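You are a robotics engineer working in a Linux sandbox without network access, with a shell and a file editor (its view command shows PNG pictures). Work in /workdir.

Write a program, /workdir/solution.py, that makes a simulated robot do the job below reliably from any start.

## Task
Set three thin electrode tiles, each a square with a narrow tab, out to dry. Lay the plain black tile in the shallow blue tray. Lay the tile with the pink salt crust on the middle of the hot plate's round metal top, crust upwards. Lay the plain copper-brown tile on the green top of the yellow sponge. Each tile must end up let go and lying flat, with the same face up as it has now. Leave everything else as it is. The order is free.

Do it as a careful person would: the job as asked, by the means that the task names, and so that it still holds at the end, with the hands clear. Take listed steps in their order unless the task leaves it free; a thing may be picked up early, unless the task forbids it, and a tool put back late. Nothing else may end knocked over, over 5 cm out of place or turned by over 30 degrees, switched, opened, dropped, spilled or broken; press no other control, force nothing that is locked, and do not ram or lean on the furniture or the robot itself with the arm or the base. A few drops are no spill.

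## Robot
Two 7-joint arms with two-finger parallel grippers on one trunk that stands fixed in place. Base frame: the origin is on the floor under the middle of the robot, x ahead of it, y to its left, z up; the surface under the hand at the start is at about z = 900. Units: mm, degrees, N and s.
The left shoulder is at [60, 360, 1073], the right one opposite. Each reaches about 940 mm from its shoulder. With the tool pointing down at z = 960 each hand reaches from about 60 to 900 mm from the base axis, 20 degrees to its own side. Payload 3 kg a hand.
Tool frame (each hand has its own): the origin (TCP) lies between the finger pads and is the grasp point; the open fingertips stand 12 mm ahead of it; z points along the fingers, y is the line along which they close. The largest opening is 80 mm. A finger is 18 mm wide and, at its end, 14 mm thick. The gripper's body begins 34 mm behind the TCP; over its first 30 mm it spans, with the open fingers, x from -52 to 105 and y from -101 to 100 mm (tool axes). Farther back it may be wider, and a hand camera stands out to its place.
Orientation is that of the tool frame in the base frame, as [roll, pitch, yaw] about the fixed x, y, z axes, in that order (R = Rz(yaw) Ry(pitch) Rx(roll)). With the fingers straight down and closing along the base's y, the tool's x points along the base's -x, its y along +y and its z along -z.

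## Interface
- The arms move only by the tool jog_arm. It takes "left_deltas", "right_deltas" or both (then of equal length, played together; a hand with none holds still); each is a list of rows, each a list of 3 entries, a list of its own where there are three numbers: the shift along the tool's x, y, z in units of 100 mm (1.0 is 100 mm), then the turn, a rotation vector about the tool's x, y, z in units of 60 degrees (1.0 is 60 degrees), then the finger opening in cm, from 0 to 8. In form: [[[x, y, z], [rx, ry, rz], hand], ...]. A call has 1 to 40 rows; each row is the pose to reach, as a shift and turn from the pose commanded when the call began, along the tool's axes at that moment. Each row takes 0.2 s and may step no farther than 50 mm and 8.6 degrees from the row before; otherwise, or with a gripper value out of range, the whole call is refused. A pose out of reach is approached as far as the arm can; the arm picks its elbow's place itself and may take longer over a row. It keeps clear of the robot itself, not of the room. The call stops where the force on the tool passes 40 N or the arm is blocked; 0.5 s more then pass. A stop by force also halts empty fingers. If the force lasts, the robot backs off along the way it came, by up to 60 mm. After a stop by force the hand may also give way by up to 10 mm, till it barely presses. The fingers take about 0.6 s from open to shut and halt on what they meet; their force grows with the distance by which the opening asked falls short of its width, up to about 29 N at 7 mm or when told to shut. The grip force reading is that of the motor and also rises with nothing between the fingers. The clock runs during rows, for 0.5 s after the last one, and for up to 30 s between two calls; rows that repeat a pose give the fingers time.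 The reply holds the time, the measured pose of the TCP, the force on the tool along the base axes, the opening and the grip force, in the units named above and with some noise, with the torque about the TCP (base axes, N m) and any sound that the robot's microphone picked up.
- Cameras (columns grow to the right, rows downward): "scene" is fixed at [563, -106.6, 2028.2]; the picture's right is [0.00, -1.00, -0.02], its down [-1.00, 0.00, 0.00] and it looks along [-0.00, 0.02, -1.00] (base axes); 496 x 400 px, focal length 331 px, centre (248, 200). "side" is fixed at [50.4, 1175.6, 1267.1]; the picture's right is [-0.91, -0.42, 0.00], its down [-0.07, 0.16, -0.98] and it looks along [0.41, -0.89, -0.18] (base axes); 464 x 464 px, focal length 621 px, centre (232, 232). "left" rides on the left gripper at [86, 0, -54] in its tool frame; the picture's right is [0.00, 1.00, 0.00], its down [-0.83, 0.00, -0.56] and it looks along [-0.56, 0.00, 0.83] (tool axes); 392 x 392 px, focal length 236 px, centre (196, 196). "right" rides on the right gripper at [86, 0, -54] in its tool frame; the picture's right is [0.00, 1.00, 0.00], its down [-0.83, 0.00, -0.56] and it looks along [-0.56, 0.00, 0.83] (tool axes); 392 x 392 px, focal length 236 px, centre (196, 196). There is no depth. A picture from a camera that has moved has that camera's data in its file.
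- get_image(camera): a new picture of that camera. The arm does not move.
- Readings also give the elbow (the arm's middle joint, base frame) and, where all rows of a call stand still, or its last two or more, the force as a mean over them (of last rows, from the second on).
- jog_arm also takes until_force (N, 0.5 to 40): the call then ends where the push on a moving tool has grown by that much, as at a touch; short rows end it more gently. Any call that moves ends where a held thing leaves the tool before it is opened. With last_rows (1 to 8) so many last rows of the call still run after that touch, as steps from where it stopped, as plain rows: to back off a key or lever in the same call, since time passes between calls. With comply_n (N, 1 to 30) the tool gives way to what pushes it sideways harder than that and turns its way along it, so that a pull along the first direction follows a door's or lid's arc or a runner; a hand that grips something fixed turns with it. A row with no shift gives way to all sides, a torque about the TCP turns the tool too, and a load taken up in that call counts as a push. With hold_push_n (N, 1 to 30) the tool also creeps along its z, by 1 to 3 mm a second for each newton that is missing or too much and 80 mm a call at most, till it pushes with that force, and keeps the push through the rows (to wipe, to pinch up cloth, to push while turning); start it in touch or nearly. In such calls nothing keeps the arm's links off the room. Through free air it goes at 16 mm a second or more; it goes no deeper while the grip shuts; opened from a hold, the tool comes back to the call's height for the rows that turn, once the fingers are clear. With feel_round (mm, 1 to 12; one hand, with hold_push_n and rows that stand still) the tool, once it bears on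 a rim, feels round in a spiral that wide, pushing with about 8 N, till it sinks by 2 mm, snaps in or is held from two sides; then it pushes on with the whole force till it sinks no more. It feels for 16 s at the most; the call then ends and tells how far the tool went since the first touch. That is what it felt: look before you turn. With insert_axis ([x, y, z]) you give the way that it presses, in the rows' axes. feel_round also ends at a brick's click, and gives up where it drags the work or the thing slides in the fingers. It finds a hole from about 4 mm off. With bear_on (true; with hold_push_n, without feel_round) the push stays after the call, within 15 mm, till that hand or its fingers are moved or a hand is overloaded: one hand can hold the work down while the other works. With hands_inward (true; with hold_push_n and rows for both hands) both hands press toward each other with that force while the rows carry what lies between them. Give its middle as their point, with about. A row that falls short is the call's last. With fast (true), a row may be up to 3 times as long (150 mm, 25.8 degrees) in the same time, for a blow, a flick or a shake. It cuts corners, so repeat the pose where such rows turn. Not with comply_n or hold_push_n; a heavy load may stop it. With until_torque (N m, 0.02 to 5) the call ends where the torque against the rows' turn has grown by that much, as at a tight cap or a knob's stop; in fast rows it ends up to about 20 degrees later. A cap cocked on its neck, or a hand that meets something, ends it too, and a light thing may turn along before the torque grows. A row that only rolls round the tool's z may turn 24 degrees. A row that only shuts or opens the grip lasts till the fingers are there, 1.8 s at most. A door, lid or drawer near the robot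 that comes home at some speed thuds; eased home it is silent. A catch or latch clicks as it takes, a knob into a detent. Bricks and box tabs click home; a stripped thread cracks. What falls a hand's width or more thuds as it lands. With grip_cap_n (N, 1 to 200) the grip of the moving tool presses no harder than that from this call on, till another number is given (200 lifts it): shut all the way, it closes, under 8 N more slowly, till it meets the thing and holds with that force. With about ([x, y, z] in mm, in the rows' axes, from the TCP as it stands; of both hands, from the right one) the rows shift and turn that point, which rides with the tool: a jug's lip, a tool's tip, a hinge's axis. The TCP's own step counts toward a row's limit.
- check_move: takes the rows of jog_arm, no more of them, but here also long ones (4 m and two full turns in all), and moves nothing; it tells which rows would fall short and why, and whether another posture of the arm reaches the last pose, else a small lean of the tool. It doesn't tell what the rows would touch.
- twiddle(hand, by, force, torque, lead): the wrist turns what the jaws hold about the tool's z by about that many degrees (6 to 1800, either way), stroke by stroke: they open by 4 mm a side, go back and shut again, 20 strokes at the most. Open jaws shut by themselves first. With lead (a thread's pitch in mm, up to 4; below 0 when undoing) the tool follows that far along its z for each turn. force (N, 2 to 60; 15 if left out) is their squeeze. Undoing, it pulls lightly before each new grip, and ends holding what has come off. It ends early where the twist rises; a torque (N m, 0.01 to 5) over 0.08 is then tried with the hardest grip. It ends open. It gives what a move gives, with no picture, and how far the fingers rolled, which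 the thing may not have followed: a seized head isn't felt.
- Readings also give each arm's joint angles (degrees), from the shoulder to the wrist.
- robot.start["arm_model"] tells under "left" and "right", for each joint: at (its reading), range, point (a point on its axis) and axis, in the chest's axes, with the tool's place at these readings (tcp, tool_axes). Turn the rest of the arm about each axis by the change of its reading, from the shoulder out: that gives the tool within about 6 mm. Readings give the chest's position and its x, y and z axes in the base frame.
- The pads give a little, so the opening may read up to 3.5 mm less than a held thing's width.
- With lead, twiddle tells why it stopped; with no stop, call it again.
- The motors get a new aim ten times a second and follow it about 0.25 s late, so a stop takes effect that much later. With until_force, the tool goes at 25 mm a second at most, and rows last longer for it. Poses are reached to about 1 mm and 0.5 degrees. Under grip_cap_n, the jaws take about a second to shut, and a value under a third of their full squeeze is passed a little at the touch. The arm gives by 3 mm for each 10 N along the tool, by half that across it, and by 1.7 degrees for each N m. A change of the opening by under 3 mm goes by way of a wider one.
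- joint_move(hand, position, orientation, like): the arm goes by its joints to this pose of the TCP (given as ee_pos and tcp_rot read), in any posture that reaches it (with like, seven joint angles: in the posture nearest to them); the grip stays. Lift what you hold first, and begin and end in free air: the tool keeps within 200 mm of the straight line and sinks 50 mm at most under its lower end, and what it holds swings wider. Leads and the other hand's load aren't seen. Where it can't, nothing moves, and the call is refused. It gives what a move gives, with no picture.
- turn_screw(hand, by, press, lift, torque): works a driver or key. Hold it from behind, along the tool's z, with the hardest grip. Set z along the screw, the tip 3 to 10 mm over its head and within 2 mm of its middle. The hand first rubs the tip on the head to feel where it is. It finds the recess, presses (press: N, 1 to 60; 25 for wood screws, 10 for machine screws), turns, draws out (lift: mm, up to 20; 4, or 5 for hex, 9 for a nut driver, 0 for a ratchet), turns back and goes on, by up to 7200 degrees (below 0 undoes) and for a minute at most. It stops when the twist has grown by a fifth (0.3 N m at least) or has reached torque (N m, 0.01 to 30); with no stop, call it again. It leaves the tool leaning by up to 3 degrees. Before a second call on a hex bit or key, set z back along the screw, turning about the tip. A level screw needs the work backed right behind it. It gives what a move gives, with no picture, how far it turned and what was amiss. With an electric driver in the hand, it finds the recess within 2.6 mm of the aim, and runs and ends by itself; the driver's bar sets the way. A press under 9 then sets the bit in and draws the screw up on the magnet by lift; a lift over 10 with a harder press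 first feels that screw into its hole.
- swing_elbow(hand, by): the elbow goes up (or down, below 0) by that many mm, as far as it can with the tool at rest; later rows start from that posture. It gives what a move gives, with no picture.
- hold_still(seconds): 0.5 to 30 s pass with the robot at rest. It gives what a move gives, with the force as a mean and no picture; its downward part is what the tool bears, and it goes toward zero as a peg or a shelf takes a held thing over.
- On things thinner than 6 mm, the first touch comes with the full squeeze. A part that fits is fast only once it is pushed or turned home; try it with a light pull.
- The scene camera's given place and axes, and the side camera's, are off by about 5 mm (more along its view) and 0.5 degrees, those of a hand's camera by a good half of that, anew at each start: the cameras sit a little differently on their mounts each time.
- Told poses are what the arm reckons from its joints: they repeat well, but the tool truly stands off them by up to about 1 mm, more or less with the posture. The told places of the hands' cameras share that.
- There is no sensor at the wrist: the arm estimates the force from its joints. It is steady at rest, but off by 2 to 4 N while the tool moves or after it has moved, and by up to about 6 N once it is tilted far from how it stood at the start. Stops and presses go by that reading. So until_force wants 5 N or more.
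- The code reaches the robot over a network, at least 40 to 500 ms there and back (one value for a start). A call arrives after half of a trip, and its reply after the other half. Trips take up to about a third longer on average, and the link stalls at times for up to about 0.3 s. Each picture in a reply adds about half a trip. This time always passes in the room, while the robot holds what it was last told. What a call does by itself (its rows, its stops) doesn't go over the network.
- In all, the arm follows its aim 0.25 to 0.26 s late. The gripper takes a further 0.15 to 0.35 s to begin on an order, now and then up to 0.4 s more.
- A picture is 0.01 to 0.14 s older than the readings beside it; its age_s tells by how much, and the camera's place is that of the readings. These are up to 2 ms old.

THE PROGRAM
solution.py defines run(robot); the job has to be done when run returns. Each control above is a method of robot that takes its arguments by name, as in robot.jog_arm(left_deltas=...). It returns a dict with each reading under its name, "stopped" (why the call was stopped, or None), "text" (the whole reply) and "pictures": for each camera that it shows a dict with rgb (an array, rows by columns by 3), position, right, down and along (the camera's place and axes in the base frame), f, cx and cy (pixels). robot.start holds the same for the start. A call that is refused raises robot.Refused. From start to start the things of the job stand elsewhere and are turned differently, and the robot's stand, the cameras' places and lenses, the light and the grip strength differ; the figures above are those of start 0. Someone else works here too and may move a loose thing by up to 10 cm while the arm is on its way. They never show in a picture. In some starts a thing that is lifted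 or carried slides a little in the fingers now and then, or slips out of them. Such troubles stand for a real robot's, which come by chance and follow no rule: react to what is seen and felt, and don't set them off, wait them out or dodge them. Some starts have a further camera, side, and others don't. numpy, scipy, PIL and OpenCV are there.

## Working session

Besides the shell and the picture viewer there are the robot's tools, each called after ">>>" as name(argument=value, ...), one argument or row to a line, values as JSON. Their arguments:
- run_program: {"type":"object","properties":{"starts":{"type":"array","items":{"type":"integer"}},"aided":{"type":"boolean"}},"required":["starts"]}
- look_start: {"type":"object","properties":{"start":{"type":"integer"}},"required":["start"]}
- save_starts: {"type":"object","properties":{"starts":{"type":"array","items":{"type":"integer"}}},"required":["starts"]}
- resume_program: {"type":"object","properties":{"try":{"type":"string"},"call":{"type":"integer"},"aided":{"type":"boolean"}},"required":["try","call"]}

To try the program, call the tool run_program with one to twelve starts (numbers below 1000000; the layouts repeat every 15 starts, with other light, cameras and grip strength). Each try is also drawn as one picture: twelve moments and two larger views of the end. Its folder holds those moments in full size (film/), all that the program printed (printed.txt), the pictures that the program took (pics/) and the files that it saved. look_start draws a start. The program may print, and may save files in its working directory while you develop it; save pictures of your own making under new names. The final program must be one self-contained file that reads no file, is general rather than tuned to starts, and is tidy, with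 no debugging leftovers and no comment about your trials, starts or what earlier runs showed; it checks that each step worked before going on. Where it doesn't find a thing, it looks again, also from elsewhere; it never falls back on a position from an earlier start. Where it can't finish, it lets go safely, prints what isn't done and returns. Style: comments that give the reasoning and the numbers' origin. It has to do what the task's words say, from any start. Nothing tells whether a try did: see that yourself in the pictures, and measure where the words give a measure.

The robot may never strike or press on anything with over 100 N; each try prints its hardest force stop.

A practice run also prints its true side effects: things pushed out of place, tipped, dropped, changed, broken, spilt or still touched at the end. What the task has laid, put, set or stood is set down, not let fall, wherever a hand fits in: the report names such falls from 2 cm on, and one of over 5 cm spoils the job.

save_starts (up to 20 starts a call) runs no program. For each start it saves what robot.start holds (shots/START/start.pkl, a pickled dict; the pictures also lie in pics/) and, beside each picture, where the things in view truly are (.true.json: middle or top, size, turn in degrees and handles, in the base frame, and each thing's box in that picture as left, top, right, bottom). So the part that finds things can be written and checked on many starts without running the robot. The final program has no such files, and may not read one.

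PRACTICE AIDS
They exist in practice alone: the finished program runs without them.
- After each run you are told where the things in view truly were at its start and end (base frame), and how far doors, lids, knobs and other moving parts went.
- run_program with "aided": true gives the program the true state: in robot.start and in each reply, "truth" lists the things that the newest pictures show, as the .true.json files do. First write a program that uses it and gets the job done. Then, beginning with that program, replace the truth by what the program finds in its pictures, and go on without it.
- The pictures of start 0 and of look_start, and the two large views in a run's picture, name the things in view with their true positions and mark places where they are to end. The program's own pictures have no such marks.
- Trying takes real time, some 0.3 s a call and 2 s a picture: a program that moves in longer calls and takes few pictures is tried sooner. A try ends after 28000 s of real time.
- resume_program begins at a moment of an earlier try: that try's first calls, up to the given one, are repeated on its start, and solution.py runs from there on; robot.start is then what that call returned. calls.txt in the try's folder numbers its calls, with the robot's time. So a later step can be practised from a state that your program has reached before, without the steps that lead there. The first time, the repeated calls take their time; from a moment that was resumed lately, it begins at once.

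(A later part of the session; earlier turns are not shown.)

>>> run_program(
  starts=[84,91,96,89,75],
)

```text
start 84: the program ran to its end; ended at 758 s after 376 calls; force stops 0; side effects: none; picture: runs/033_start84/film.png
truly, at the start (base frame, mm): graphite electrode middle [695.0, -11.0, 901.0], turned -10.0 degrees; parts tray middle [446.0, 93.0, 911.0], turned -74.0 degrees; salt-crusted titanium electrode middle [577.0, 137.0, 900.0], turned -98.0 degrees; hot plate top [630.0, 450.0, 980.0], turned -90.0 degrees; copper electrode middle [352.0, -150.0, 900.0], turned 107.0 degrees; sponge middle [455.0, -452.0, 916.0]; meter probe middle [635.0, -274.0, 985.0], turned -90.0 degrees; white screw cap middle [540.0, -258.0, 971.0], turned -90.0 degrees; red screw cap middle [550.0, -200.0, 971.0], turned -90.0 degrees; meter power key middle [595.0, -325.0, 934.0], slid to -0.0 (shut 0.0, open 2.0); dial middle [750.0, -195.0, 948.0], turned to 0.0 degrees (shut 0.0, open 355.0); acidity meter middle [635.0, -330.0, 940.0], turned -90.0 degrees; sample jar middle [540.0, -258.0, 937.0], turned -90.0 degrees; yellow screw cap middle [555.0, -125.0, 971.0], turned -90.0 degrees; red buffer jar middle [550.0, -200.0, 937.0], turned -90.0 degrees; calibration key middle [595.0, -375.0, 934.0], slid to -0.0 (shut 0.0, open 2.0)
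truly, at the end (base frame, mm): graphite electrode middle [446.0, 92.0, 905.0], turned -163.0 degrees; parts tray middle [446.0, 94.0, 911.0], turned -74.0 degrees; salt-crusted titanium electrode middle [621.0, 445.0, 980.0], turned -60.0 degrees; hot plate top [630.0, 450.0, 980.0], turned -90.0 degrees; copper electrode middle [453.0, -445.0, 933.0], turned -174.0 degrees; sponge middle [455.0, -452.0, 916.0]; green test lead middle [486.0, -717.0, 1095.0]; pump direction switch middle [363.0, -845.0, 1039.0], turned to 0.0 degrees (shut -25.0, open 25.0); tube clamp lever middle [324.0, -835.0, 1010.0], turned to -0.0 degrees (shut 0.0, open 70.0); flow cell middle [350.0, -947.0, 1143.0], turned -90.0 degrees; pump speed knob middle [388.0, -916.0, 1041.0], turned to 135.0 degrees (shut 0.0, open 270.0); peristaltic pump middle [414.0, -870.0, 982.0], turned -73.0 degrees; green banana plug middle [577.0, -552.0, 1025.0], turned -90.0 degrees; yellow test lead middle [539.0, -877.0, 1087.0]; counter zero key middle [550.0, -592.0, 983.0], slid to -0.0 (shut 0.0, open 2.0); yellow banana plug middle [595.0, -590.0, 1025.0], turned -90.0 degrees
truly, parts that move: meter power key slides from 0 (shut) to 2 (open) mm: -0 at the start, -0 to -0 on the way, -0 at the end; dial turns from 0 (shut) to 355 (open) degrees: 0 at the start, 0 to 0 on the way, 0 at the end; calibration key slides from 0 (shut) to 2 (open) mm: -0 at the start, -0 to -0 on the way, -0 at the end; bench scale tare button slides from 0 (shut) to 2 (open) mm: -0 at the start, -0 to -0 on the way, -0 at the end; heat knob turns from 0 (shut) to 270 (open) degrees: 0 at the start, 0 to 0 on the way, 0 at the end; bath time knob turns from 0 (shut) to 270 (open) degrees: 0 at the start, 0 to 0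 on the way, 0 at the end; bath start key slides from 0 (shut) to 2 (open) mm: -0 at the start, -0 to -0 on the way, -0 at the end; current knob turns from 0 (shut) to 270 (open) degrees: 0 at the start, 0 to 0 on the way, 0 at the end

start 91: the program ran to its end; ended at 2137 s after 944 calls; force stops 1, the hardest at 40 N; side effects: probe cord was pushed out of place; picture: runs/033_start91/film.png
truly, at the start (base frame, mm): graphite electrode middle [861.0, -142.0, 901.0], turned 164.0 degrees; parts tray middle [280.0, 220.0, 911.0], turned -23.0 degrees; salt-crusted titanium electrode middle [527.0, 87.0, 900.0], turned -98.0 degrees; hot plate top [580.0, 400.0, 980.0], turned -90.0 degrees; copper electrode middle [255.0, -199.0, 900.0], turned 71.0 degrees; sponge middle [345.0, -361.0, 916.0]; meter probe middle [585.0, -324.0, 985.0], turned -90.0 degrees; white screw cap middle [490.0, -308.0, 971.0], turned -90.0 degrees; red screw cap middle [500.0, -250.0, 971.0], turned -90.0 degrees; meter power key middle [545.0, -375.0, 934.0], slid to -0.0 (shut 0.0, open 2.0); acidity meter middle [585.0, -380.0, 940.0], turned -90.0 degrees; dial middle [700.0, -245.0, 948.0], turned to 0.0 degrees (shut 0.0, open 355.0); sample jar middle [490.0, -308.0, 937.0], turned -90.0 degrees; calibration key middle [545.0, -425.0, 934.0], slid to -0.0 (shut 0.0, open 2.0); red buffer jar middle [500.0, -250.0, 937.0], turned -90.0 degrees; yellow screw cap middle [505.0, -175.0, 971.0], turned -90.0 degrees
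truly, at the end (base frame, mm): graphite electrode middle [547.0, -133.0, 917.0], turned -155.0 degrees; parts tray middle [280.0, 220.0, 911.0], turned -23.0 degrees; salt-crusted titanium electrode middle [572.0, 400.0, 980.0], turned -90.0 degrees; hot plate top [580.0, 400.0, 980.0], turned -90.0 degrees; copper electrode middle [349.0, -368.0, 933.0], turned 33.0 degrees; sponge middle [345.0, -361.0, 916.0]; green test lead middle [436.0, -767.0, 1095.0]; green crocodile clip middle [338.0, -954.0, 1187.0], turned -90.0 degrees; pump direction switch middle [313.0, -895.0, 1039.0], turned to 0.0 degrees (shut -25.0, open 25.0); tube clamp lever middle [274.0, -885.0, 1010.0], turned to -0.0 degrees (shut 0.0, open 70.0); green banana plug middle [527.0, -602.0, 1025.0], turned -90.0 degrees; yellow banana plug middle [545.0, -640.0, 1025.0], turned -90.0 degrees; counter zero key middle [500.0, -642.0, 983.0], slid to -0.0 (shut 0.0, open 2.0); flow cell middle [300.0, -997.0, 1143.0], turned -90.0 degrees; bath time knob middle [466.0, 575.0, 926.0], turned to 0.0 degrees (shut 0.0, open 270.0); current knob middle [491.0, -630.0, 936.0], turned to 0.0 degrees (shut 0.0, open 270.0)
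truly, parts that move: meter power key slides from 0 (shut) to 2 (open) mm: -0 at the start, -0 to -0 on the way, -0 at the end; dial turns from 0 (shut) to 355 (open) degrees: 0 at the start, 0 to 0 on the way, 0 at the end; calibration key slides from 0 (shut) to 2 (open) mm: -0 at the start, -0 to -0 on the way, -0 at the end; bench scale tare button slides from 0 (shut) to 2 (open) mm: -0 at the start, -0 to -0 on the way, -0 at the end; heat knob turns from 0 (shut) to 270 (open) degrees: 0 at the start, 0 to 0 on the way, 0 at the end; bath time knob turns from 0 (shut) to 270 (open) degrees: 0 at the start, 0 to 0 on the way, 0 at the end; current knob turns from 0 (shut) to 270 (open) degrees: 0 at the start, 0 to 0 on the way, 0 at the end; bath start key slides from 0 (shut) to 2 (open) mm: -0 at the start, -0 to -0 on the way, -0 at the end
Not done: laying the black tile on the blue tray; the black tile is not to be seen.

start 96: the program ran to its end; ended at 1329 s after 500 calls; force stops 0; side effects: none; picture: runs/033_start96/film.png
truly, at the start (base frame, mm): graphite electrode middle [907.0, -99.0, 901.0], turned 29.0 degrees; parts tray middle [271.0, -14.0, 911.0], turned -5.0 degrees; salt-crusted titanium electrode middle [527.0, -12.0, 900.0], turned -98.0 degrees; hot plate top [580.0, 300.0, 980.0], turned -90.0 degrees; copper electrode middle [277.0, -227.0, 900.0], turned -161.0 degrees; sponge middle [347.0, -387.0, 916.0]; meter probe middle [585.0, -424.0, 985.0], turned -90.0 degrees; red screw cap middle [500.0, -350.0, 971.0], turned -90.0 degrees; hot plate middle [573.0, 300.0, 940.0], turned -90.0 degrees; white screw cap middle [490.0, -408.0, 971.0], turned -90.0 degrees; measuring cylinder middle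 [800.0, 110.0, 1025.0], turned -90.0 degrees; yellow screw cap middle [505.0, -275.0, 971.0], turned -90.0 degrees; hot plate plug middle [782.0, 370.0, 975.0], turned -90.0 degrees; conical flask middle [830.0, 220.0, 972.0], turned -90.0 degrees; blue bottle cap middle [760.0, 0.0, 1040.0], turned -175.0 degrees; bench scale middle [585.0, 125.0, 909.0], turned -90.0 degrees
truly, at the end (base frame, mm): graphite electrode middle [270.0, -14.0, 905.0], turned -94.0 degrees; parts tray middle [272.0, -15.0, 911.0], turned -5.0 degrees; salt-crusted titanium electrode middle [571.0, 302.0, 980.0], turned -90.0 degrees; hot plate top [580.0, 300.0, 980.0], turned -90.0 degrees; copper electrode middle [353.0, -394.0, 933.0], turned 33.0 degrees; sponge middle [347.0, -387.0, 916.0]; green test lead middle [436.0, -867.0, 1095.0]; green banana plug middle [527.0, -702.0, 1025.0], turned -90.0 degrees; yellow banana plug middle [545.0, -740.0, 1025.0], turned -90.0 degrees; counter zero key middle [500.0, -742.0, 983.0], slid to -0.0 (shut 0.0, open 2.0); supply power switch middle [498.0, -638.0, 935.0], turned to -12.0 degrees (shut -12.0, open 12.0); current knob middle [491.0, -730.0, 936.0], turned to 0.0 degrees (shut 0.0, open 270.0); bath time knob middle [466.0, 475.0, 926.0], turned to 0.0 degrees (shut 0.0, open 270.0); white screw cap middle [490.0, -408.0, 971.0], turned -90.0 degrees
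truly, parts that move: heat knob turns from 0 (shut) to 270 (open) degrees: 0 at the start, 0 to 0 on the way, 0 at the end; bench scale tare button slides from 0 (shut) to 2 (open) mm: -0 at the start, -0 to -0 on the way, -0 at the end; bath time knob turns from 0 (shut) to 270 (open) degrees: 0 at the start, 0 to 0 on the way, 0 at the end; bath start key slides from 0 (shut) to 2 (open) mm: -0 at the start, -0 to -0 on the way, -0 at the end; meter power key slides from 0 (shut) to 2 (open) mm: -0 at the start, -0 to -0 on the way, -0 at the end; calibration key slides from 0 (shut) to 2 (open) mm: -0 at the start, -0 to -0 on the way, -0 at the end; supply power switch turns from -12 (shut) to 12 (open) degrees: -12 at the start, -12 to -12 on the way, -12 at the end; output key slides from 0 (shut) to 2 (open) mm: -0 at the start, -0 to -0 on the way, -0 at the end

start 89: the program ran to its end; ended at 1212 s after 493 calls; force stops 1, the hardest at 40 N; side effects: none; picture: runs/033_start89/film.png
truly, at the start (base frame, mm): graphite electrode middle [880.0, 182.0, 901.0], turned -58.0 degrees; parts tray middle [393.0, 215.0, 911.0], turned -127.0 degrees; salt-crusted titanium electrode middle [527.0, 187.0, 900.0], turned -98.0 degrees; hot plate top [580.0, 500.0, 980.0], turned -90.0 degrees; copper electrode middle [388.0, -48.0, 900.0], turned 82.0 degrees; sponge middle [315.0, -313.0, 916.0]; meter probe middle [585.0, -224.0, 985.0], turned -90.0 degrees; dial middle [700.0, -145.0, 948.0], turned to 0.0 degrees (shut 0.0, open 355.0); red screw cap middle [500.0, -150.0, 971.0], turned -90.0 degrees; yellow screw cap middle [505.0, -75.0, 971.0], turned -90.0 degrees; kitchen timer middle [700.0, -145.0, 917.0], turned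 -90.0 degrees; white screw cap middle [490.0, -208.0, 971.0], turned -90.0 degrees; large beaker middle [770.0, -40.0, 947.0], turned -90.0 degrees; probe cord middle [764.0, -214.0, 937.0]; red buffer jar middle [500.0, -150.0, 937.0], turned -90.0 degrees; yellow buffer jar middle [505.0, -75.0, 937.0], turned -90.0 degrees
truly, at the end (base frame, mm): graphite electrode middle [420.0, 255.0, 905.0], turned 145.0 degrees; parts tray middle [420.0, 257.0, 911.0], turned -125.0 degrees; salt-crusted titanium electrode middle [572.0, 501.0, 980.0], turned -90.0 degrees; hot plate top [580.0, 500.0, 980.0], turned -90.0 degrees; copper electrode middle [311.0, -306.0, 933.0], turned -145.0 degrees; sponge middle [315.0, -313.0, 916.0]; green crocodile clip middle [338.0, -854.0, 1187.0], turned -90.0 degrees; green test lead middle [436.0, -667.0, 1095.0]; pump direction switch middle [313.0, -795.0, 1039.0], turned to 0.0 degrees (shut -25.0, open 25.0); flow cell middle [300.0, -897.0, 1143.0], turned -90.0 degrees; tube clamp lever middle [274.0, -785.0, 1010.0], turned to -0.0 degrees (shut 0.0, open 70.0); return line middle [341.0, -954.0, 1185.0]; pump speed knob middle [338.0, -866.0, 1041.0], turned to 135.0 degrees (shut 0.0, open 270.0); yellow test lead middle [489.0, -827.0, 1087.0]; peristaltic pump middle [364.0, -820.0, 982.0], turned -73.0 degrees; green banana plug middle [527.0, -502.0, 1025.0], turned -90.0 degrees
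truly, parts that move: dial turns from 0 (shut) to 355 (open) degrees: 0 at the start, 0 to 0 on the way, 0 at the end; heat knob turns from 0 (shut) to 270 (open) degrees: 0 at the start, 0 to 0 on the way, 0 at the end; bench scale tare button slides from 0 (shut) to 2 (open) mm: -0 at the start, -0 to -0 on the way, -0 at the end; bath time knob turns from 0 (shut) to 270 (open) degrees: 0 at the start, 0 to 0 on the way, 0 at the end; counter zero key slides from 0 (shut) to 2 (open) mm: -0 at the start, -0 to -0 on the way, -0 at the end; supply power switch turns from -12 (shut) to 12 (open) degrees: -12 at the start, -12 to -12 on the way, -12 at the end; output key slides from 0 (shut) to 2 (open) mm: -0 at the start, -0 to -0 on the way, -0 at the end; current knob turns from 0 (shut) to 270 (open) degrees: 0 at the start, 0 to 0 on the way, 0 at the end

start 75: the program ran to its end; ended at 775 s after 392 calls; force stops 0; side effects: none; picture: runs/033_start75/film.png
truly, at the start (base frame, mm): graphite electrode middle [812.0, -112.0, 901.0], turned -32.0 degrees; parts tray middle [446.0, 138.0, 911.0], turned 12.0 degrees; salt-crusted titanium electrode middle [677.0, 87.0, 900.0], turned -98.0 degrees; hot plate top [730.0, 400.0, 980.0], turned -90.0 degrees; copper electrode middle [381.0, -12.0, 900.0], turned -13.0 degrees; sponge middle [579.0, -477.0, 916.0]; yellow screw cap middle [655.0, -175.0, 971.0], turned -90.0 degrees; red screw cap middle [650.0, -250.0, 971.0], turned -90.0 degrees; white screw cap middle [640.0, -308.0, 971.0], turned -90.0 degrees; yellow buffer jar middle [655.0, -175.0, 937.0], turned -90.0 degrees; bench scale tare button middle [661.0, 176.0, 919.0], slid to -0.0 (shut 0.0, open 2.0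); red buffer jar middle [650.0, -250.0, 937.0], turned -90.0 degrees; thumb nut middle [645.0, -80.0, 933.0], turned -90.0 degrees; sample jar middle [640.0, -308.0, 937.0], turned -90.0 degrees; heat knob middle [626.0, 360.0, 932.0], turned to 0.0 degrees (shut 0.0, open 270.0); bench scale middle [735.0, 225.0, 909.0], turned -90.0 degrees
truly, at the end (base frame, mm): graphite electrode middle [445.0, 140.0, 905.0], turned -77.0 degrees; parts tray middle [446.0, 138.0, 911.0], turned 12.0 degrees; salt-crusted titanium electrode middle [723.0, 404.0, 980.0], turned -99.0 degrees; hot plate top [730.0, 400.0, 980.0], turned -90.0 degrees; copper electrode middle [569.0, -478.0, 933.0], turned -95.0 degrees; sponge middle [579.0, -477.0, 916.0]; green test lead middle [586.0, -767.0, 1095.0]; tube clamp lever middle [424.0, -885.0, 1010.0], turned to -0.0 degrees (shut 0.0, open 70.0); flow cell middle [450.0, -997.0, 1143.0], turned -90.0 degrees
truly, parts that move: bench scale tare button slides from 0 (shut) to 2 (open) mm: -0 at the start, -0 to -0 on the way, -0 at the end; heat knob turns from 0 (shut) to 270 (open) degrees: 0 at the start, 0 to 0 on the way, 0 at the end; bath time knob turns from 0 (shut) to 270 (open) degrees: 0 at the start, 0 to 0 on the way, 0 at the end; bath start key slides from 0 (shut) to 2 (open) mm: -0 at the start, -0 to -0 on the way, -0 at the end; current knob turns from 0 (shut) to 270 (open) degrees: 0 at the start, 0 to 0 on the way, 0 at the end; meter power key slides from 0 (shut) to 2 (open) mm: -0 at the start, -0 to -0 on the way, -0 at the end; supply power switch turns from -12 (shut) to 12 (open) degrees: -12 at the start, -12 to -12 on the way, -12 at the end; calibration key slides from 0 (shut) to 2 (open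) mm: -0 at the start, -0 to -0 on the way, -0 at the end
```

View /workdir/runs/033_start91/film.png

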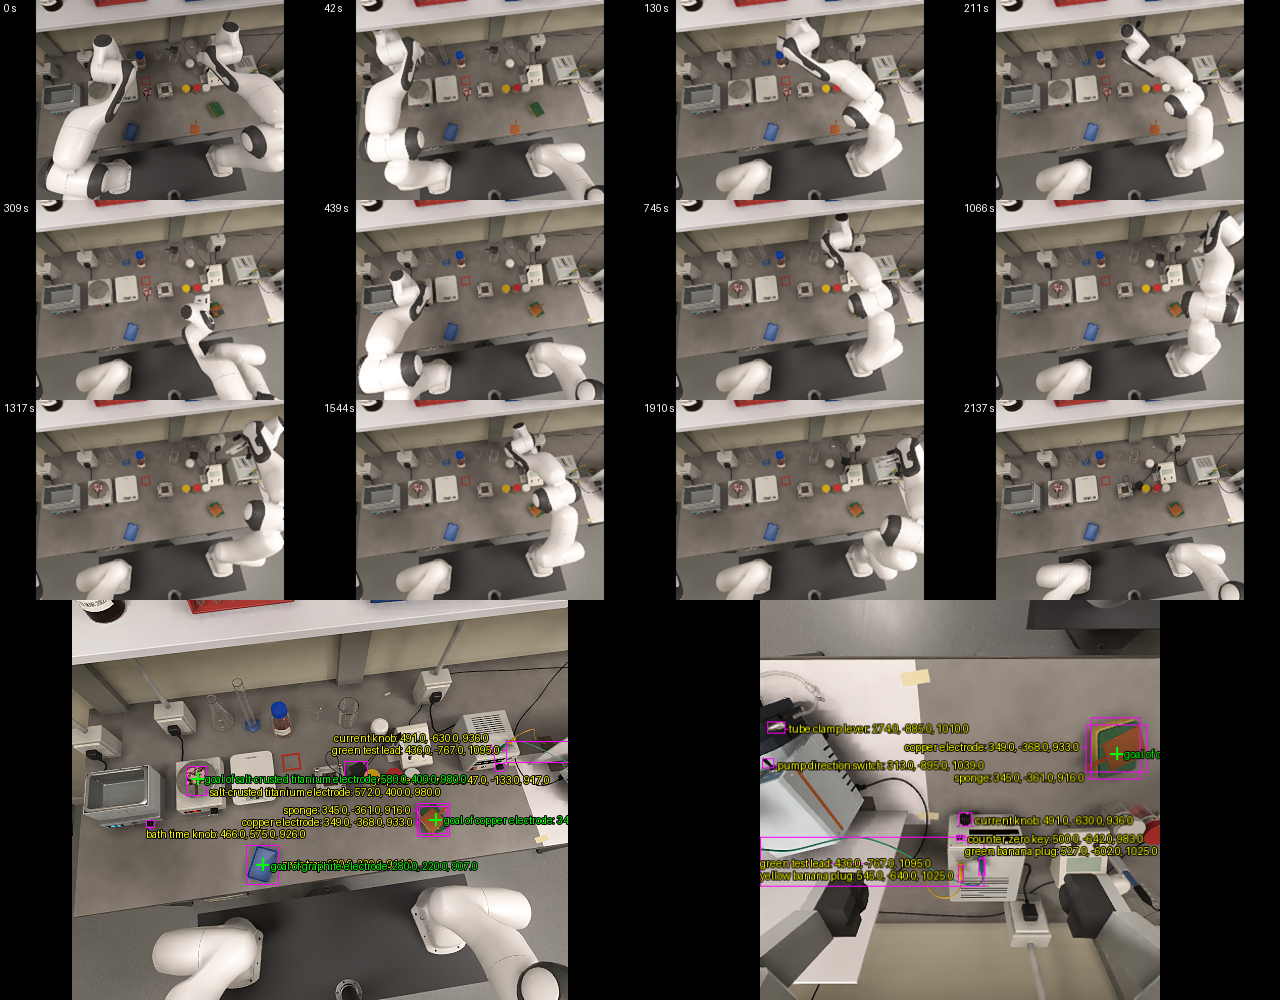

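```bash
cd /workdir; grep -v "jog_arm$\|get_image$\|check_move$" runs/033_start91/calls.txt | head -20; cat > dev/track.py <<'E'
import sys,json,glob,numpy as np
from scipy.spatial.transform import Rotation
run=sys.argv[1]; a,b=int(sys.argv[2]),int(sys.argv[3])
T=[l.split()[1] for l in open(f'/workdir/runs/{run}/calls.txt') if 'get_image' in l]
F=sorted(glob.glob(f'/workdir/runs/{run}/pics/*.json'),key=lambda f:int(f.split('/')[-1].split('_')[0])); F=[f for f in F if 'true' not in f and not f.split('/')[-1].startswith('000')]
C=np.array([[0,1,0],[-.83,0,-.56],[-.56,0,.83]]); C/=np.linalg.norm(C,axis=1)[:,None]
for t,f in zip(T,F):
    if a<=float(t)<=b:
        d=json.load(open(f)); R=np.array([d[k] for k in ('right','down','along')]).T@C; p=np.array(d['position'])-R@[86,0,-54]
        print(t.split('.')[0],f.split('/')[-1][:-5],*p.round().astype(int),'|',*Rotation.from_matrix(R).as_euler('xyz',degrees=True).round().astype(int),end=' ;; ')
E
python dev/track.py 033_start91 520 1150
```

```text
43 57.0 s joint_move
111 167.8 s joint_move
141 264.4 s joint_move
174 342.8 s joint_move
240 493.9 s joint_move
320 710.9 s joint_move
458 1074.6 s joint_move
483 1139.5 s joint_move
533 1324.4 s joint_move
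651 1614.7 s joint_move
734 1768.5 s joint_move
746 1820.1 s joint_move
856 2021.0 s joint_move
543 288_right 865 -232 967 | -157 7 -172 ;; 551 294_right 864 -262 963 | -156 7 -172 ;; 588 298_right 828 -268 970 | 152 -16 -26 ;; 592 301_right 813 -229 1004 | -162 -5 -26 ;; 595 304_right 796 -110 1065 | 155 -35 -15 ;; 604 308_right 695 -67 1103 | -159 24 166 ;; 625 319_right 812 -282 967 | 152 -15 -26 ;; 627 322_right 814 -236 1009 | -170 0 -25 ;; 633 325_right 745 -225 1062 | -160 9 -128 ;; 638 328_right 671 -100 1093 | -157 25 174 ;; 671 332_right 778 -260 962 | -161 -2 145 ;; 674 335_right 823 -192 1007 | -167 11 152 ;; 676 338_right 807 -254 1005 | 160 5 161 ;; 682 341_right 819 -250 1010 | -180 18 -100 ;; 696 349_right 749 -335 960 | -161 -2 145 ;; 699 352_right 795 -290 1009 | -178 3 152 ;; 703 355_right 700 -450 1101 | 157 21 -156 ;; 719 362_right 787 -283 1014 | 178 -4 -31 ;; 747 366_right 770 -353 971 | 152 -12 -22 ;; 751 369_right 769 -261 1002 | 180 -20 -51 ;; 756 372_right 672 -422 1112 | -173 24 -123 ;; 761 375_right 647 -150 1135 | -172 24 148 ;; 781 385_right 740 -368 967 | 151 -12 -22 ;; 783 388_right 767 -306 1011 | 179 3 -30 ;; 791 392_right 648 -448 1081 | 157 25 -162 ;; 796 395_right 577 -215 1136 | 175 25 147 ;; 803 398_right 746 -304 943 | -180 -9 164 ;; 829 412_right 664 -232 998 | -160 -19 -142 ;; 833 416_right 648 -391 1042 | -156 20 -55 ;; 839 419_right 715 -252 1021 | 168 23 6 ;; 844 422_right 698 -221 1047 | 166 16 26 ;; 848 425_right 706 -267 1060 | 165 1 -35 ;; 851 428_right 685 -345 1055 | -179 15 -63 ;; 855 431_right 621 -228 1056 | -178 -33 -62 ;; 859 434_right 543 -414 1092 | -156 20 -97 ;; 863 437_right 555 -214 1059 | -162 24 173 ;; 899 441_right 635 -313 972 | 149 -12 -121 ;; 902 444_right 712 -296 1000 | 165 -18 -120 ;; 906 447_right 478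 -347 1109 | -157 21 -138 ;; 911 450_right 626 -216 1038 | -156 22 153 ;; 928 459_right 684 -328 971 | 149 -12 -121 ;; 963 463_right 710 -365 964 | -159 -2 148 ;; 972 470_right 739 -365 961 | -159 -2 148 ;; 1002 473_right 713 -368 970 | -152 4 146 ;; 1004 476_right 756 -323 1012 | -175 0 160 ;; 1008 479_right 772 -319 1005 | -167 9 91 ;; 1018 484_right 694 -489 1099 | 164 23 -133 ;; 1032 491_right 727 -383 967 | -151 4 146 ;; 1035 494_right 769 -315 1007 | -164 7 154 ;; 1038 497_right 684 -399 1057 | 161 15 175 ;; 1042 500_right 673 -516 1132 | 164 20 -142 ;; 1105 507_right 733 -377 968 | -153 3 160 ;; 1113 513_right 763 -362 965 | -153 3 160 ;; 1117 516_right 744 -311 943 | 180 -9 158 ;; 1127 524_right 794 -318 1012 | -174 4 150 ;; 1131 527_right 703 -439 1073 | 166 24 -152 ;; 
```

```bash
cd /workdir; md5sum solution.py; wc -l src/*.py; ls; ls runs 2>/dev/null | tail -8
```

```text
3b5fef5929c84ebc7470900151411a22  solution.py
   145 src/p0_head.py
   170 src/p1_body.py
   126 src/p2_view.py
   260 src/p3_find.py
   289 src/p4_map.py
   346 src/p5_plan.py
   686 src/p6_job.py
    21 src/t_alt.py
    17 src/t_beaker.py
    11 src/t_black.py
    16 src/t_cell.py
    83 src/t_debug.py
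    12 src/t_moved.py
    30 src/t_phys.py
    13 src/t_reach.py
    13 src/t_slip.py
    20 src/t_survey.py
     6 src/t_x.py
  2264 total
__pycache__
build.sh
dev
names.py
pics
runs
shots
solution.py
src
src_v1
src_v2
src_v3
src_v4
src_v5
src_v6
src_v7
src_v8
start0
tbl.py
032_start76
032_start78
032_start81
033_start75
033_start84
033_start89
033_start91
033_start96
```

```bash
cd /workdir; cat src/p5_plan.py
```

```text
# ---- Planning: ways for the hand -----------------------------------------------------------------------------------

HOVER = 30                           # from this far over its goal the hand takes a last look and comes straight down
CAMERA = np.array([86, 0, -54.0])    # the hand camera's place in the tool's frame


def touching(x, y, z, lean, pitch, yaw, opening):
    """Holds that put the lowest part of the fingertips at x, y, z.

    The tips are 12 mm ahead of the TCP, 18 mm wide and 14 mm thick.
    """
    hold = np.stack(np.broadcast_arrays(x, y, z, 180 + lean, pitch, yaw), -1).astype(float)
    axes = axes_of(hold)
    slopes, half = axes[..., 2, :2], np.array([9, opening / 2 + 14])
    # As the hand tilts, the touch moves to the tips' lower edge: slowly along x, where they are rounded.
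    tip = np.insert(-np.tanh([1.4, 40] * slopes) * half, 2, 12, -1)
    hold[..., :2] -= (axes @ tip[..., None])[..., :2, 0]
    hold[..., 2] += np.abs(slopes) @ half - 12 * axes[..., 2, 2]
    return hold


def room_for(arm, room, poses, balls, skip=()):
    """Clearance of hand and forearm at each pose; out of reach counts as a collision."""
    listed = poses.reshape(-1, 6)
    joints, miss = arm.chain.reach(listed)
    centres, radii = arm.chain.link_balls(joints)
    # A degree that the joints have left counts as 4 mm. A yaw over 250 degrees from the middle is a turn too many.
    travel_left = np.minimum(np.abs(joints[..., None] - arm.chain.limits).min((1, 2)),
                             250 - np.abs(listed[:, 5] - arm.middle))
    # The other arm stands on its shoulder like a column of 110 mm radius.
    parts = np.concatenate([centres, placed(HAND_BALLS, listed)], 1)[..., :2]
    shoulder = arm.chain.points[0, :2] * [1, -1]
    other = np.linalg.norm(parts - shoulder, axis=-1) - np.r_[radii, HAND_BALLS[:, 3]] - 110
    links = np.min([(room.distance(centres) - radii).min(1), 4 * travel_left + 3 - 2 * miss, other.min(1)], 0)
    return np.minimum(room.clearance(poses, balls, skip), links.reshape(poses.shape[:-1]))


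def room_over(arm, room, poses, balls, skip=()):
    """The same for poses that the hand comes down to, so with room above them too.

    Poses within 20 mm of one that has failed are barred. 25 mm is several times the map's error; more is no better.
    """
    free = room_for(arm, room, np.stack([poses, raised(poses, HOVER + 15)]), balls, skip).min(0)
    novelty = np.linalg.norm(poses[..., None, :] - room.bumps, axis=-1).min(-1) - 20
    return np.minimum(free, novelty).clip(max=25)


def bulge(share, bends):
    """Offsets (x, y) along cubic curves, scaled so that each of their two bends is in mm off the straight line."""
    return 6.75 * share * (1 - share) * (np.c_[1 - share, share] @ bends.reshape(-1, 2, 2))


def toll_for_slips(room, tracks):
    """The length of each track (x, y) along which a tile, 50 mm round its middle, is not over the bare bench."""
    below = room.distance(np.insert(tracks, 2, BENCH + 8, -1))
    risk = (1 - np.minimum(below, tracks[..., 0] - room.edge) / 50).clip(0, 1)
    return (np.linalg.norm(np.diff(tracks, axis=1), axis=-1) * risk[:, 1:]).sum(1)


def detour(room, path, line, balls):
    """Offsets from a straight path that take the tile on this line round things.

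    A mm of the way counts as five over them, and one more for every 5 mm that the hand lacks of being 15 mm clear.
    """
    share = np.linspace(0, 1, len(path))[:, None]

    def score(bends):
        offsets = bulge(share, bends)
        steps = np.linalg.norm(np.diff(line + offsets, axis=1), axis=-1)
        lack = (15 - room.clearance(path + np.pad(offsets, ((0, 0), (0, 0), (0, 4))), balls)).clip(0)
        return -(steps * (1 + lack[:, 1:] / 5)).sum(1) - 4 * toll_for_slips(room, line + offsets)

    return bulge(share, evolve(score, [-200] * 4, [200] * 4, 300)[0])


def routes(arm, room, goal, balls, cargo=None):
    """Paths to the goal, the best first: random curves over the bench, lifted over what stands there.

    An empty hand keeps 50 mm clear where it can. A tile (cargo: its middle in the tool's frame) is carried only 15
    mm clear and is kept over the bare bench, so that it takes no harm and can be fetched again if it slips out.
    """
    def clearance(poses):
        return np.minimum(room.clearance(poses, balls), (placed(balls, poses)[..., 2] - balls[:, 3]).min(-1) - BENCH)

    start, margin = arm.pose, 50 if cargo is None else 15
    span = np.linalg.norm((goal - start) * [1, 1, 0, 2, 2, 2])
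    share = np.linspace(0, 1, int(span / 22) + 3)
    bends = CHANCE.normal(0, span / 4, (36, 1, 6)) * [1, 1, 0, 0, 0, 0] * CHANCE.random((36, 1, 1)) ** 0.5
    bends[24:, 0, 2] = CHANCE.uniform(0, 3 * margin, 12)
    # Every other path sets the hand upright half way, where it takes up less room.
    if cargo is None:
        bends[1::2, 0, 3:5] = [180, 0] - (start + goal)[3:5] / 2
    bends[:3] = 0
    paths = start + np.outer(share, goal - start) + (4 * share * (1 - share))[:, None] * bends
    if cargo is not None:
        # It is the tile that follows the curve, with the hand swinging round it.
        swing = axes_of(paths[0]) @ cargo
        paths[..., :3] += swing[0] + np.outer(share, swing[-1] - swing[0]) - swing
        # Nine of the paths take the detour, in full or in part.
        offsets = detour(room, paths[0], (paths[0, :, :3] + swing)[:, :2], balls)
        paths[3:12, :, :2] = paths[0, :, :2] + np.repeat([1, 0.85, 0.7], 3)[:, None, None] * offsets
    # The ends may be tight, so the wanted clearance grows from there, by 0.4 mm for each mm of the way.
    ends = clearance(np.array([start, goal]))
    ramp = np.minimum(ends[0] + 0.4 * span * share, ends[1] + 0.4 * span * (1 - share))
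    wanted = np.minimum(ramp, np.resize([margin, 0.6 * margin, 10], (len(paths), 1))) - 1
    lifts = np.zeros(wanted.shape)
    low = np.ones(wanted.shape, bool)
    while low.any():
        low[low] = clearance(paths[low] + lifts[low, None] * np.eye(6)[2]) < wanted[low]
        low &= lifts < 280
        lifts += 6 * low
    paths[:, 1:-1, 2] += ndimage.maximum_filter1d(lifts, 3)[:, 1:-1]
    middles = (paths[:, 1:] + paths[:, :-1]) / 2
    hand = np.minimum(room.clearance(paths[:, 1:], balls), room.clearance(middles, balls))
    links = room_for(arm, room, paths, balls)
    if cargo is not None:
        hand = np.minimum(hand, 2 + (placed(cargo[None], middles)[..., 0, 0] - room.edge) / 3)
    # A path must stay 5 mm clear, or at least get hardly any tighter than its ends are.
    least = min(5, ends[0] - 3, max(0, links[0, -1]) - 3)
    passable = (hand.min(1) > least) & (links > np.minimum(least, links[0, 0] - 3 + span * share / 2)).all(1)
    free = np.minimum(hand, links[:, 1:]).clip(max=margin)
    length = np.linalg.norm(np.diff(paths[..., :3], axis=1), axis=-1).sum(1)
    worth = free.min(1) + free.mean(1) - length / 40 - paths[..., 2].mean(1) * 4 / margin
    if cargo is not None:
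        worth -= toll_for_slips(room, (paths[..., :3] + swing)[..., :2]) / 20
    return [paths[i, 1:] for i in np.argsort(-worth) if passable[i]]


def viewpoints(arm, room, target, count, distance, balls):
    """Free poses that show the target to the hand's camera, from places far apart."""
    poses = arm.unwound(CHANCE.uniform([0, 0, 0, 155, -45, 0], [0, 0, 0, 205, 25, 360], (2500, 6)))
    farther = 220 * CHANCE.random(len(poses)) ** 2
    # A little ahead of the camera's axis (-0.56, 0, 0.83), where the fingers are out of the way.
    sights = CAMERA + np.outer(distance + farther, [-0.45, 0, 0.89])
    poses[:, :3] = target[:3] - (axes_of(poses) @ sights[..., None])[..., 0]
    free = (room_for(arm, room, poses, balls) > 30) & (poses[:, 2] > target[2] + 60)
    poses, farther = poses[free], farther[free]
    eyes = placed(CAMERA[None], poses)[:, 0]
    effort = np.linalg.norm((poses - arm.pose) * [1, 1, 1, 3, 3, 3], axis=1)
    apart, chosen = np.full(len(poses), 999.0), []
    for _ in range(min(count, len(poses))):
        chosen.append(np.argmax(apart - 0.15 * effort - 0.8 * farther))
        apart = np.minimum(apart, np.linalg.norm(eyes - eyes[chosen[-1]], axis=1))
    return poses[sorted(chosen, key=effort.__getitem__)]


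# ---- Planning: gripping and laying ---------------------------------------------------------------------------------

@dataclass
class Grip:
    """A way to take a tile between the fingers."""
    spots: list         # x, y on the tile and the hand's yaw
    width: float        # of the tile there
    opening: float      # of the fingers as they come down
    tilt: float = 0     # how far the hand may pitch either way
    depth: float = 0    # how far the fingertips go below the tile

    def fits(self, gap):
        """Whether the fingers' gap shows the tile in them; the pads give, so it reads up to 3.5 mm low."""
        return -5 < gap - self.width < 2

    def holds(self, tile, choice, tilt):
        """The holds for a choice of spot from 0 to 1 and a tilt from -1 to 1."""
        x, y, yaw = np.array(self.spots)[(choice * len(self.spots)).astype(int) % len(self.spots)].T
        return touching(x, y, -tile.height - self.depth, 0, tilt * self.tilt, yaw, 0)

    def worth(self, arm, room, tile, poses, choice, tilt):
        hands = arm.unwound(compose(poses, self.holds(tile, choice, tilt)))
        return room_over(arm, room, hands, hand_balls(self.opening)) - np.abs(tilt) * self.tilt / 12

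    def best(self, arm, room, tile):
        """The worth of the best hold on the tile as it lies, and that hold."""
        pose = room.poses[tile]
        choice, worth = evolve(lambda t: self.worth(arm, room, tile, pose, *t.T), [0, -1], [1, 1], 300)
        return worth, self.holds(tile, *choice)


# The tab runs from x = 31 to 68, so the 18 mm wide fingers take its outer part, with 7 mm or more to spare on either
# side as they come down. Held so, a tile has the fingers clear of the tray's walls and lies in the camera's view. 6
# mm of depth puts a thin tab well between the pads. Past 42 degrees of tilt the hand's body comes down to the bench.
# Only the stiff black tile is taken by its sides; the thin ones could buckle.
BY_TAB = Grip([(52, 0, 0)], 10, 24)
OVER_EDGE = Grip([(56, 0, 0)], 10, 28, depth=6)
TAB_ASLANT = Grip([(52, 0, 0), (52, 0, 180)], 10, 24, 42)
BY_SIDES = Grip(list(product((-16, 0, 16), [0], (0, 180))) + list(product([0], (-19, 19), (90, 270))), 62, 80, 42)
TAB_IN_AIR = Grip([(56, 0, 0), (56, 0, 180)], 10, 24, 42, depth=6)
SIDES_IN_AIR = Grip(BY_SIDES.spots, 62, 80, 42, depth=4)

# The turns against its target at which a tile may lie, and the hold that plans reckon with before it is gripped.
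TURNS = {TRAY: np.arange(0, 360, 180), SPONGE: np.arange(0, 360, 15), PLATE: np.arange(0, 360, 15)}
UPRIGHT = np.array([54, 0, 9, 180, 0, 0.0])


def bed(tile, poses, turn):
    """Where the tile is to lie on its target at these poses, turned so much against it.

    With its tab it is 99 mm long, so in the tray its square goes 19 mm back from the middle. On the others it goes
    10 mm back: its weight stays near the middle, and the fingers have more of the target under them.
    """
    target = TARGETS[tile]
    middle = compose(poses, flat(0, 0, tile.height - target.hollow, turn))
    return compose(middle, flat(-19 if target is TRAY else -10, 0, 0, 0))


def laying(arm, tile, hold, beds):
    """The hand's poses at which its fingertips stand 1 mm over what the tile is to lie on."""
    hold = hold.copy()
    hold[2] = touching(0, 0, 1 - tile.height, 0, hold[4], 0, 0)[2]
    return arm.unwound(compose(beds, hold))


def room_to_lay(arm, room, tile, poses, hold=UPRIGHT):
    """The hand's room for each way round (first axis) to lay the tile on its target at these poses."""
    target = TARGETS[tile]
    beds = np.array([bed(tile, poses, turn) for turn in TURNS[target]])
    return room_over(arm, room, laying(arm, tile, hold, beds), HAND_BALLS, [target])


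# ---- Planning: sliding ---------------------------------------------------------------------------------------------

@dataclass
class Slide:
    """A plan to move a thing over the bench."""
    worth: float
    arm: Arm
    track: np.ndarray    # the thing's poses
    hold: np.ndarray
    opening: float


def best_of(slides):
    return max(slides, key=lambda slide: slide.worth)


def rim_room(floor, thing, poses):
    """The distance from a thing's rim, at each pose, to the nearest thing that it could run into."""
    return sample(floor, AREA.index(placed(thing.outline[::2] * [1, 1, 0, 0], poses))[..., ::-1]).min(-1)


def plan_slide(arm, room, thing, low, high, worth, ignore=(), opening=30, pitch=0):
    """The best curve for a thing to a shift (x, y, yaw) between low and high; worth rates the ends.

    The hand stands on the thing's middle with the fingers 30 mm apart, so that they turn it as well as move it.
    """
    start, skip = room.poses[thing], (thing, *ignore)
    floor, balls = room.floor(*skip), hand_balls(opening)
    share = np.linspace(0, 1, 13)[:, None]

    def unpack(guesses):
        goal = start + np.insert(guesses[:, :3], [2, 2, 2], 0, 1)
        track = start + share * (goal - start)[:, None]
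        track[..., :2] += bulge(share, guesses[:, 3:7])
        return track, touching(0, 0, -thing.hollow, 0, guesses[:, 8], guesses[:, 7] - start[5], opening)

    def score(guesses):
        track, hold = unpack(guesses)
        rim = rim_room(floor, thing, track)
        # A thing that starts close to another may still leave from there.
        rim += np.maximum(0, 10 - rim[:, :1]) * (1 - share.T) ** 4
        length = np.linalg.norm(np.diff(track[..., :2], axis=1), axis=-1).sum(1)
        hands = compose(track, hold[:, None])
        # The tightest of these counts most: the rim, the bench's edge, the end, the hand and the forearm.
        terms = np.c_[rim.min(1) + 4, 3 * (track[:, 1:, 0].min(1) - room.edge - 14),
                      worth(track[:, -1]), room.clearance(hands, balls, skip).min(1),
                      room_over(arm, room, hands[:, ::12], balls, skip)].clip(max=25)
        effort = length / 100 + np.abs(guesses[:, 2]) / 100
        return 0.9 * terms.min(1) + 0.1 * terms.mean(1) - effort + 3

    bend = np.full(4, 80)
    best, value = evolve(score, [*low, *-bend, arm.middle - 160, -pitch], [*high, *bend, arm.middle + 160, pitch], 1500)
    track, hold = unpack(best[None])
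    return Slide(value, arm, track[0], hold[0], opening)


# Bounds of a press with one finger: x and y, 8 mm inside the square; the hand's lean, pitch and yaw.
FINGER_PRESS = [-23, -23, -30, -45, -160], [23, 23, 30, 45, 160]


def finger_press(arm, start, guesses):
    """Holds with one fingertip of the open hand on the tile; a lean of 6 degrees or more keeps the other one clear.

    The hand's body then stands well to one side, so this reaches tiles close behind bottles and beakers.
    """
    x, y, lean, pitch, yaw = guesses.T
    return touching(x, y, 0, lean + np.copysign(6, lean), pitch, arm.middle + yaw - start[5], 80)


def toll(clearance):
    """What a mm of the way costs at this clearance: it soars under about 10 mm, where the map's errors matter."""
    return 1 + 200 * np.exp(-clearance / 4)


@dataclass
class Way:
    """A tile's way out from among the clutter, with the hand's clearance along it."""
    cost: float
    track: np.ndarray
    clearance: np.ndarray
    presses: list    # for each arm, good presses to begin a search from


def way_out(arms, room, tile):
    """The roomiest way along which a hemmed-in tile can be dragged to where it can be gripped.

    It is the cheapest path over a grid of 15 mm steps, up to 240 mm away. The grip at the end is tolled as 150 mm.
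    """
    start = room.poses[tile]
    places = start + np.pad(15 * np.moveaxis(np.mgrid[-16:17, -16:17], 0, -1), ((0, 0), (0, 0), (0, 4)))
    rim = np.minimum(rim_room(room.floor(tile), tile, places), places[..., 0] - room.edge - 30)
    patches = ndimage.label(rim > min(-2, rim[16, 16] - 2))[0]
    places, rim = places[patches == patches[16, 16]], rim[patches == patches[16, 16]]
    presses = [spread(lambda t: room_over(arm, room, compose(places, finger_press(arm, start, t)), hand_balls(80)),
                      places, *FINGER_PRESS, 160) for arm in arms]
    press = np.max([values for _, values in presses], 0)
    grips = np.max([spread(lambda t: grip.worth(arm, room, tile, places, *t.T), places, [0, -1], [1, 1], 50)[1]
                    for arm in arms for grip in (BY_SIDES, TAB_ASLANT)], 0)
    steps = np.linalg.norm(places[:, None] - places, axis=-1)
    first = np.linalg.norm(places - start, axis=1).argmin()
    tolls = steps * (steps < 22) * toll(np.minimum(press, rim + 10))
    costs, before = dijkstra(tolls, indices=first, return_predecessors=True)
    costs += 150 * toll(grips)
    way = [costs.argmin()]
    while way[0] != first:
        way.insert(0, before[way[0]])
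    return Way(costs.min(), places[way], press[way], [best for best, _ in presses])


def plan_drag(arms, room, way):
    """As much of the way as the hand can go without changing its attitude."""
    def plan(arm, track, seeds):
        def score(guesses):
            hands = compose(track, finger_press(arm, track[0], guesses)[:, None])
            return np.minimum(room_over(arm, room, hands[:, [0, -1]], hand_balls(80)).min(1),
                              room_for(arm, room, hands, hand_balls(80)).min(1))

        best, value = evolve(score, *FINGER_PRESS, 600, seeds)
        return Slide(value, arm, track, finger_press(arm, track[0], best), 80)

    count = len(way.track)
    while True:
        best = best_of(plan(arm, way.track[:count], seeds) for arm, seeds in zip(arms, way.presses))
        if count == 2 or best.worth > min(14, 0.7 * way.clearance[:count].min()):
            return best
        count = max(2, 3 * count // 5)
```

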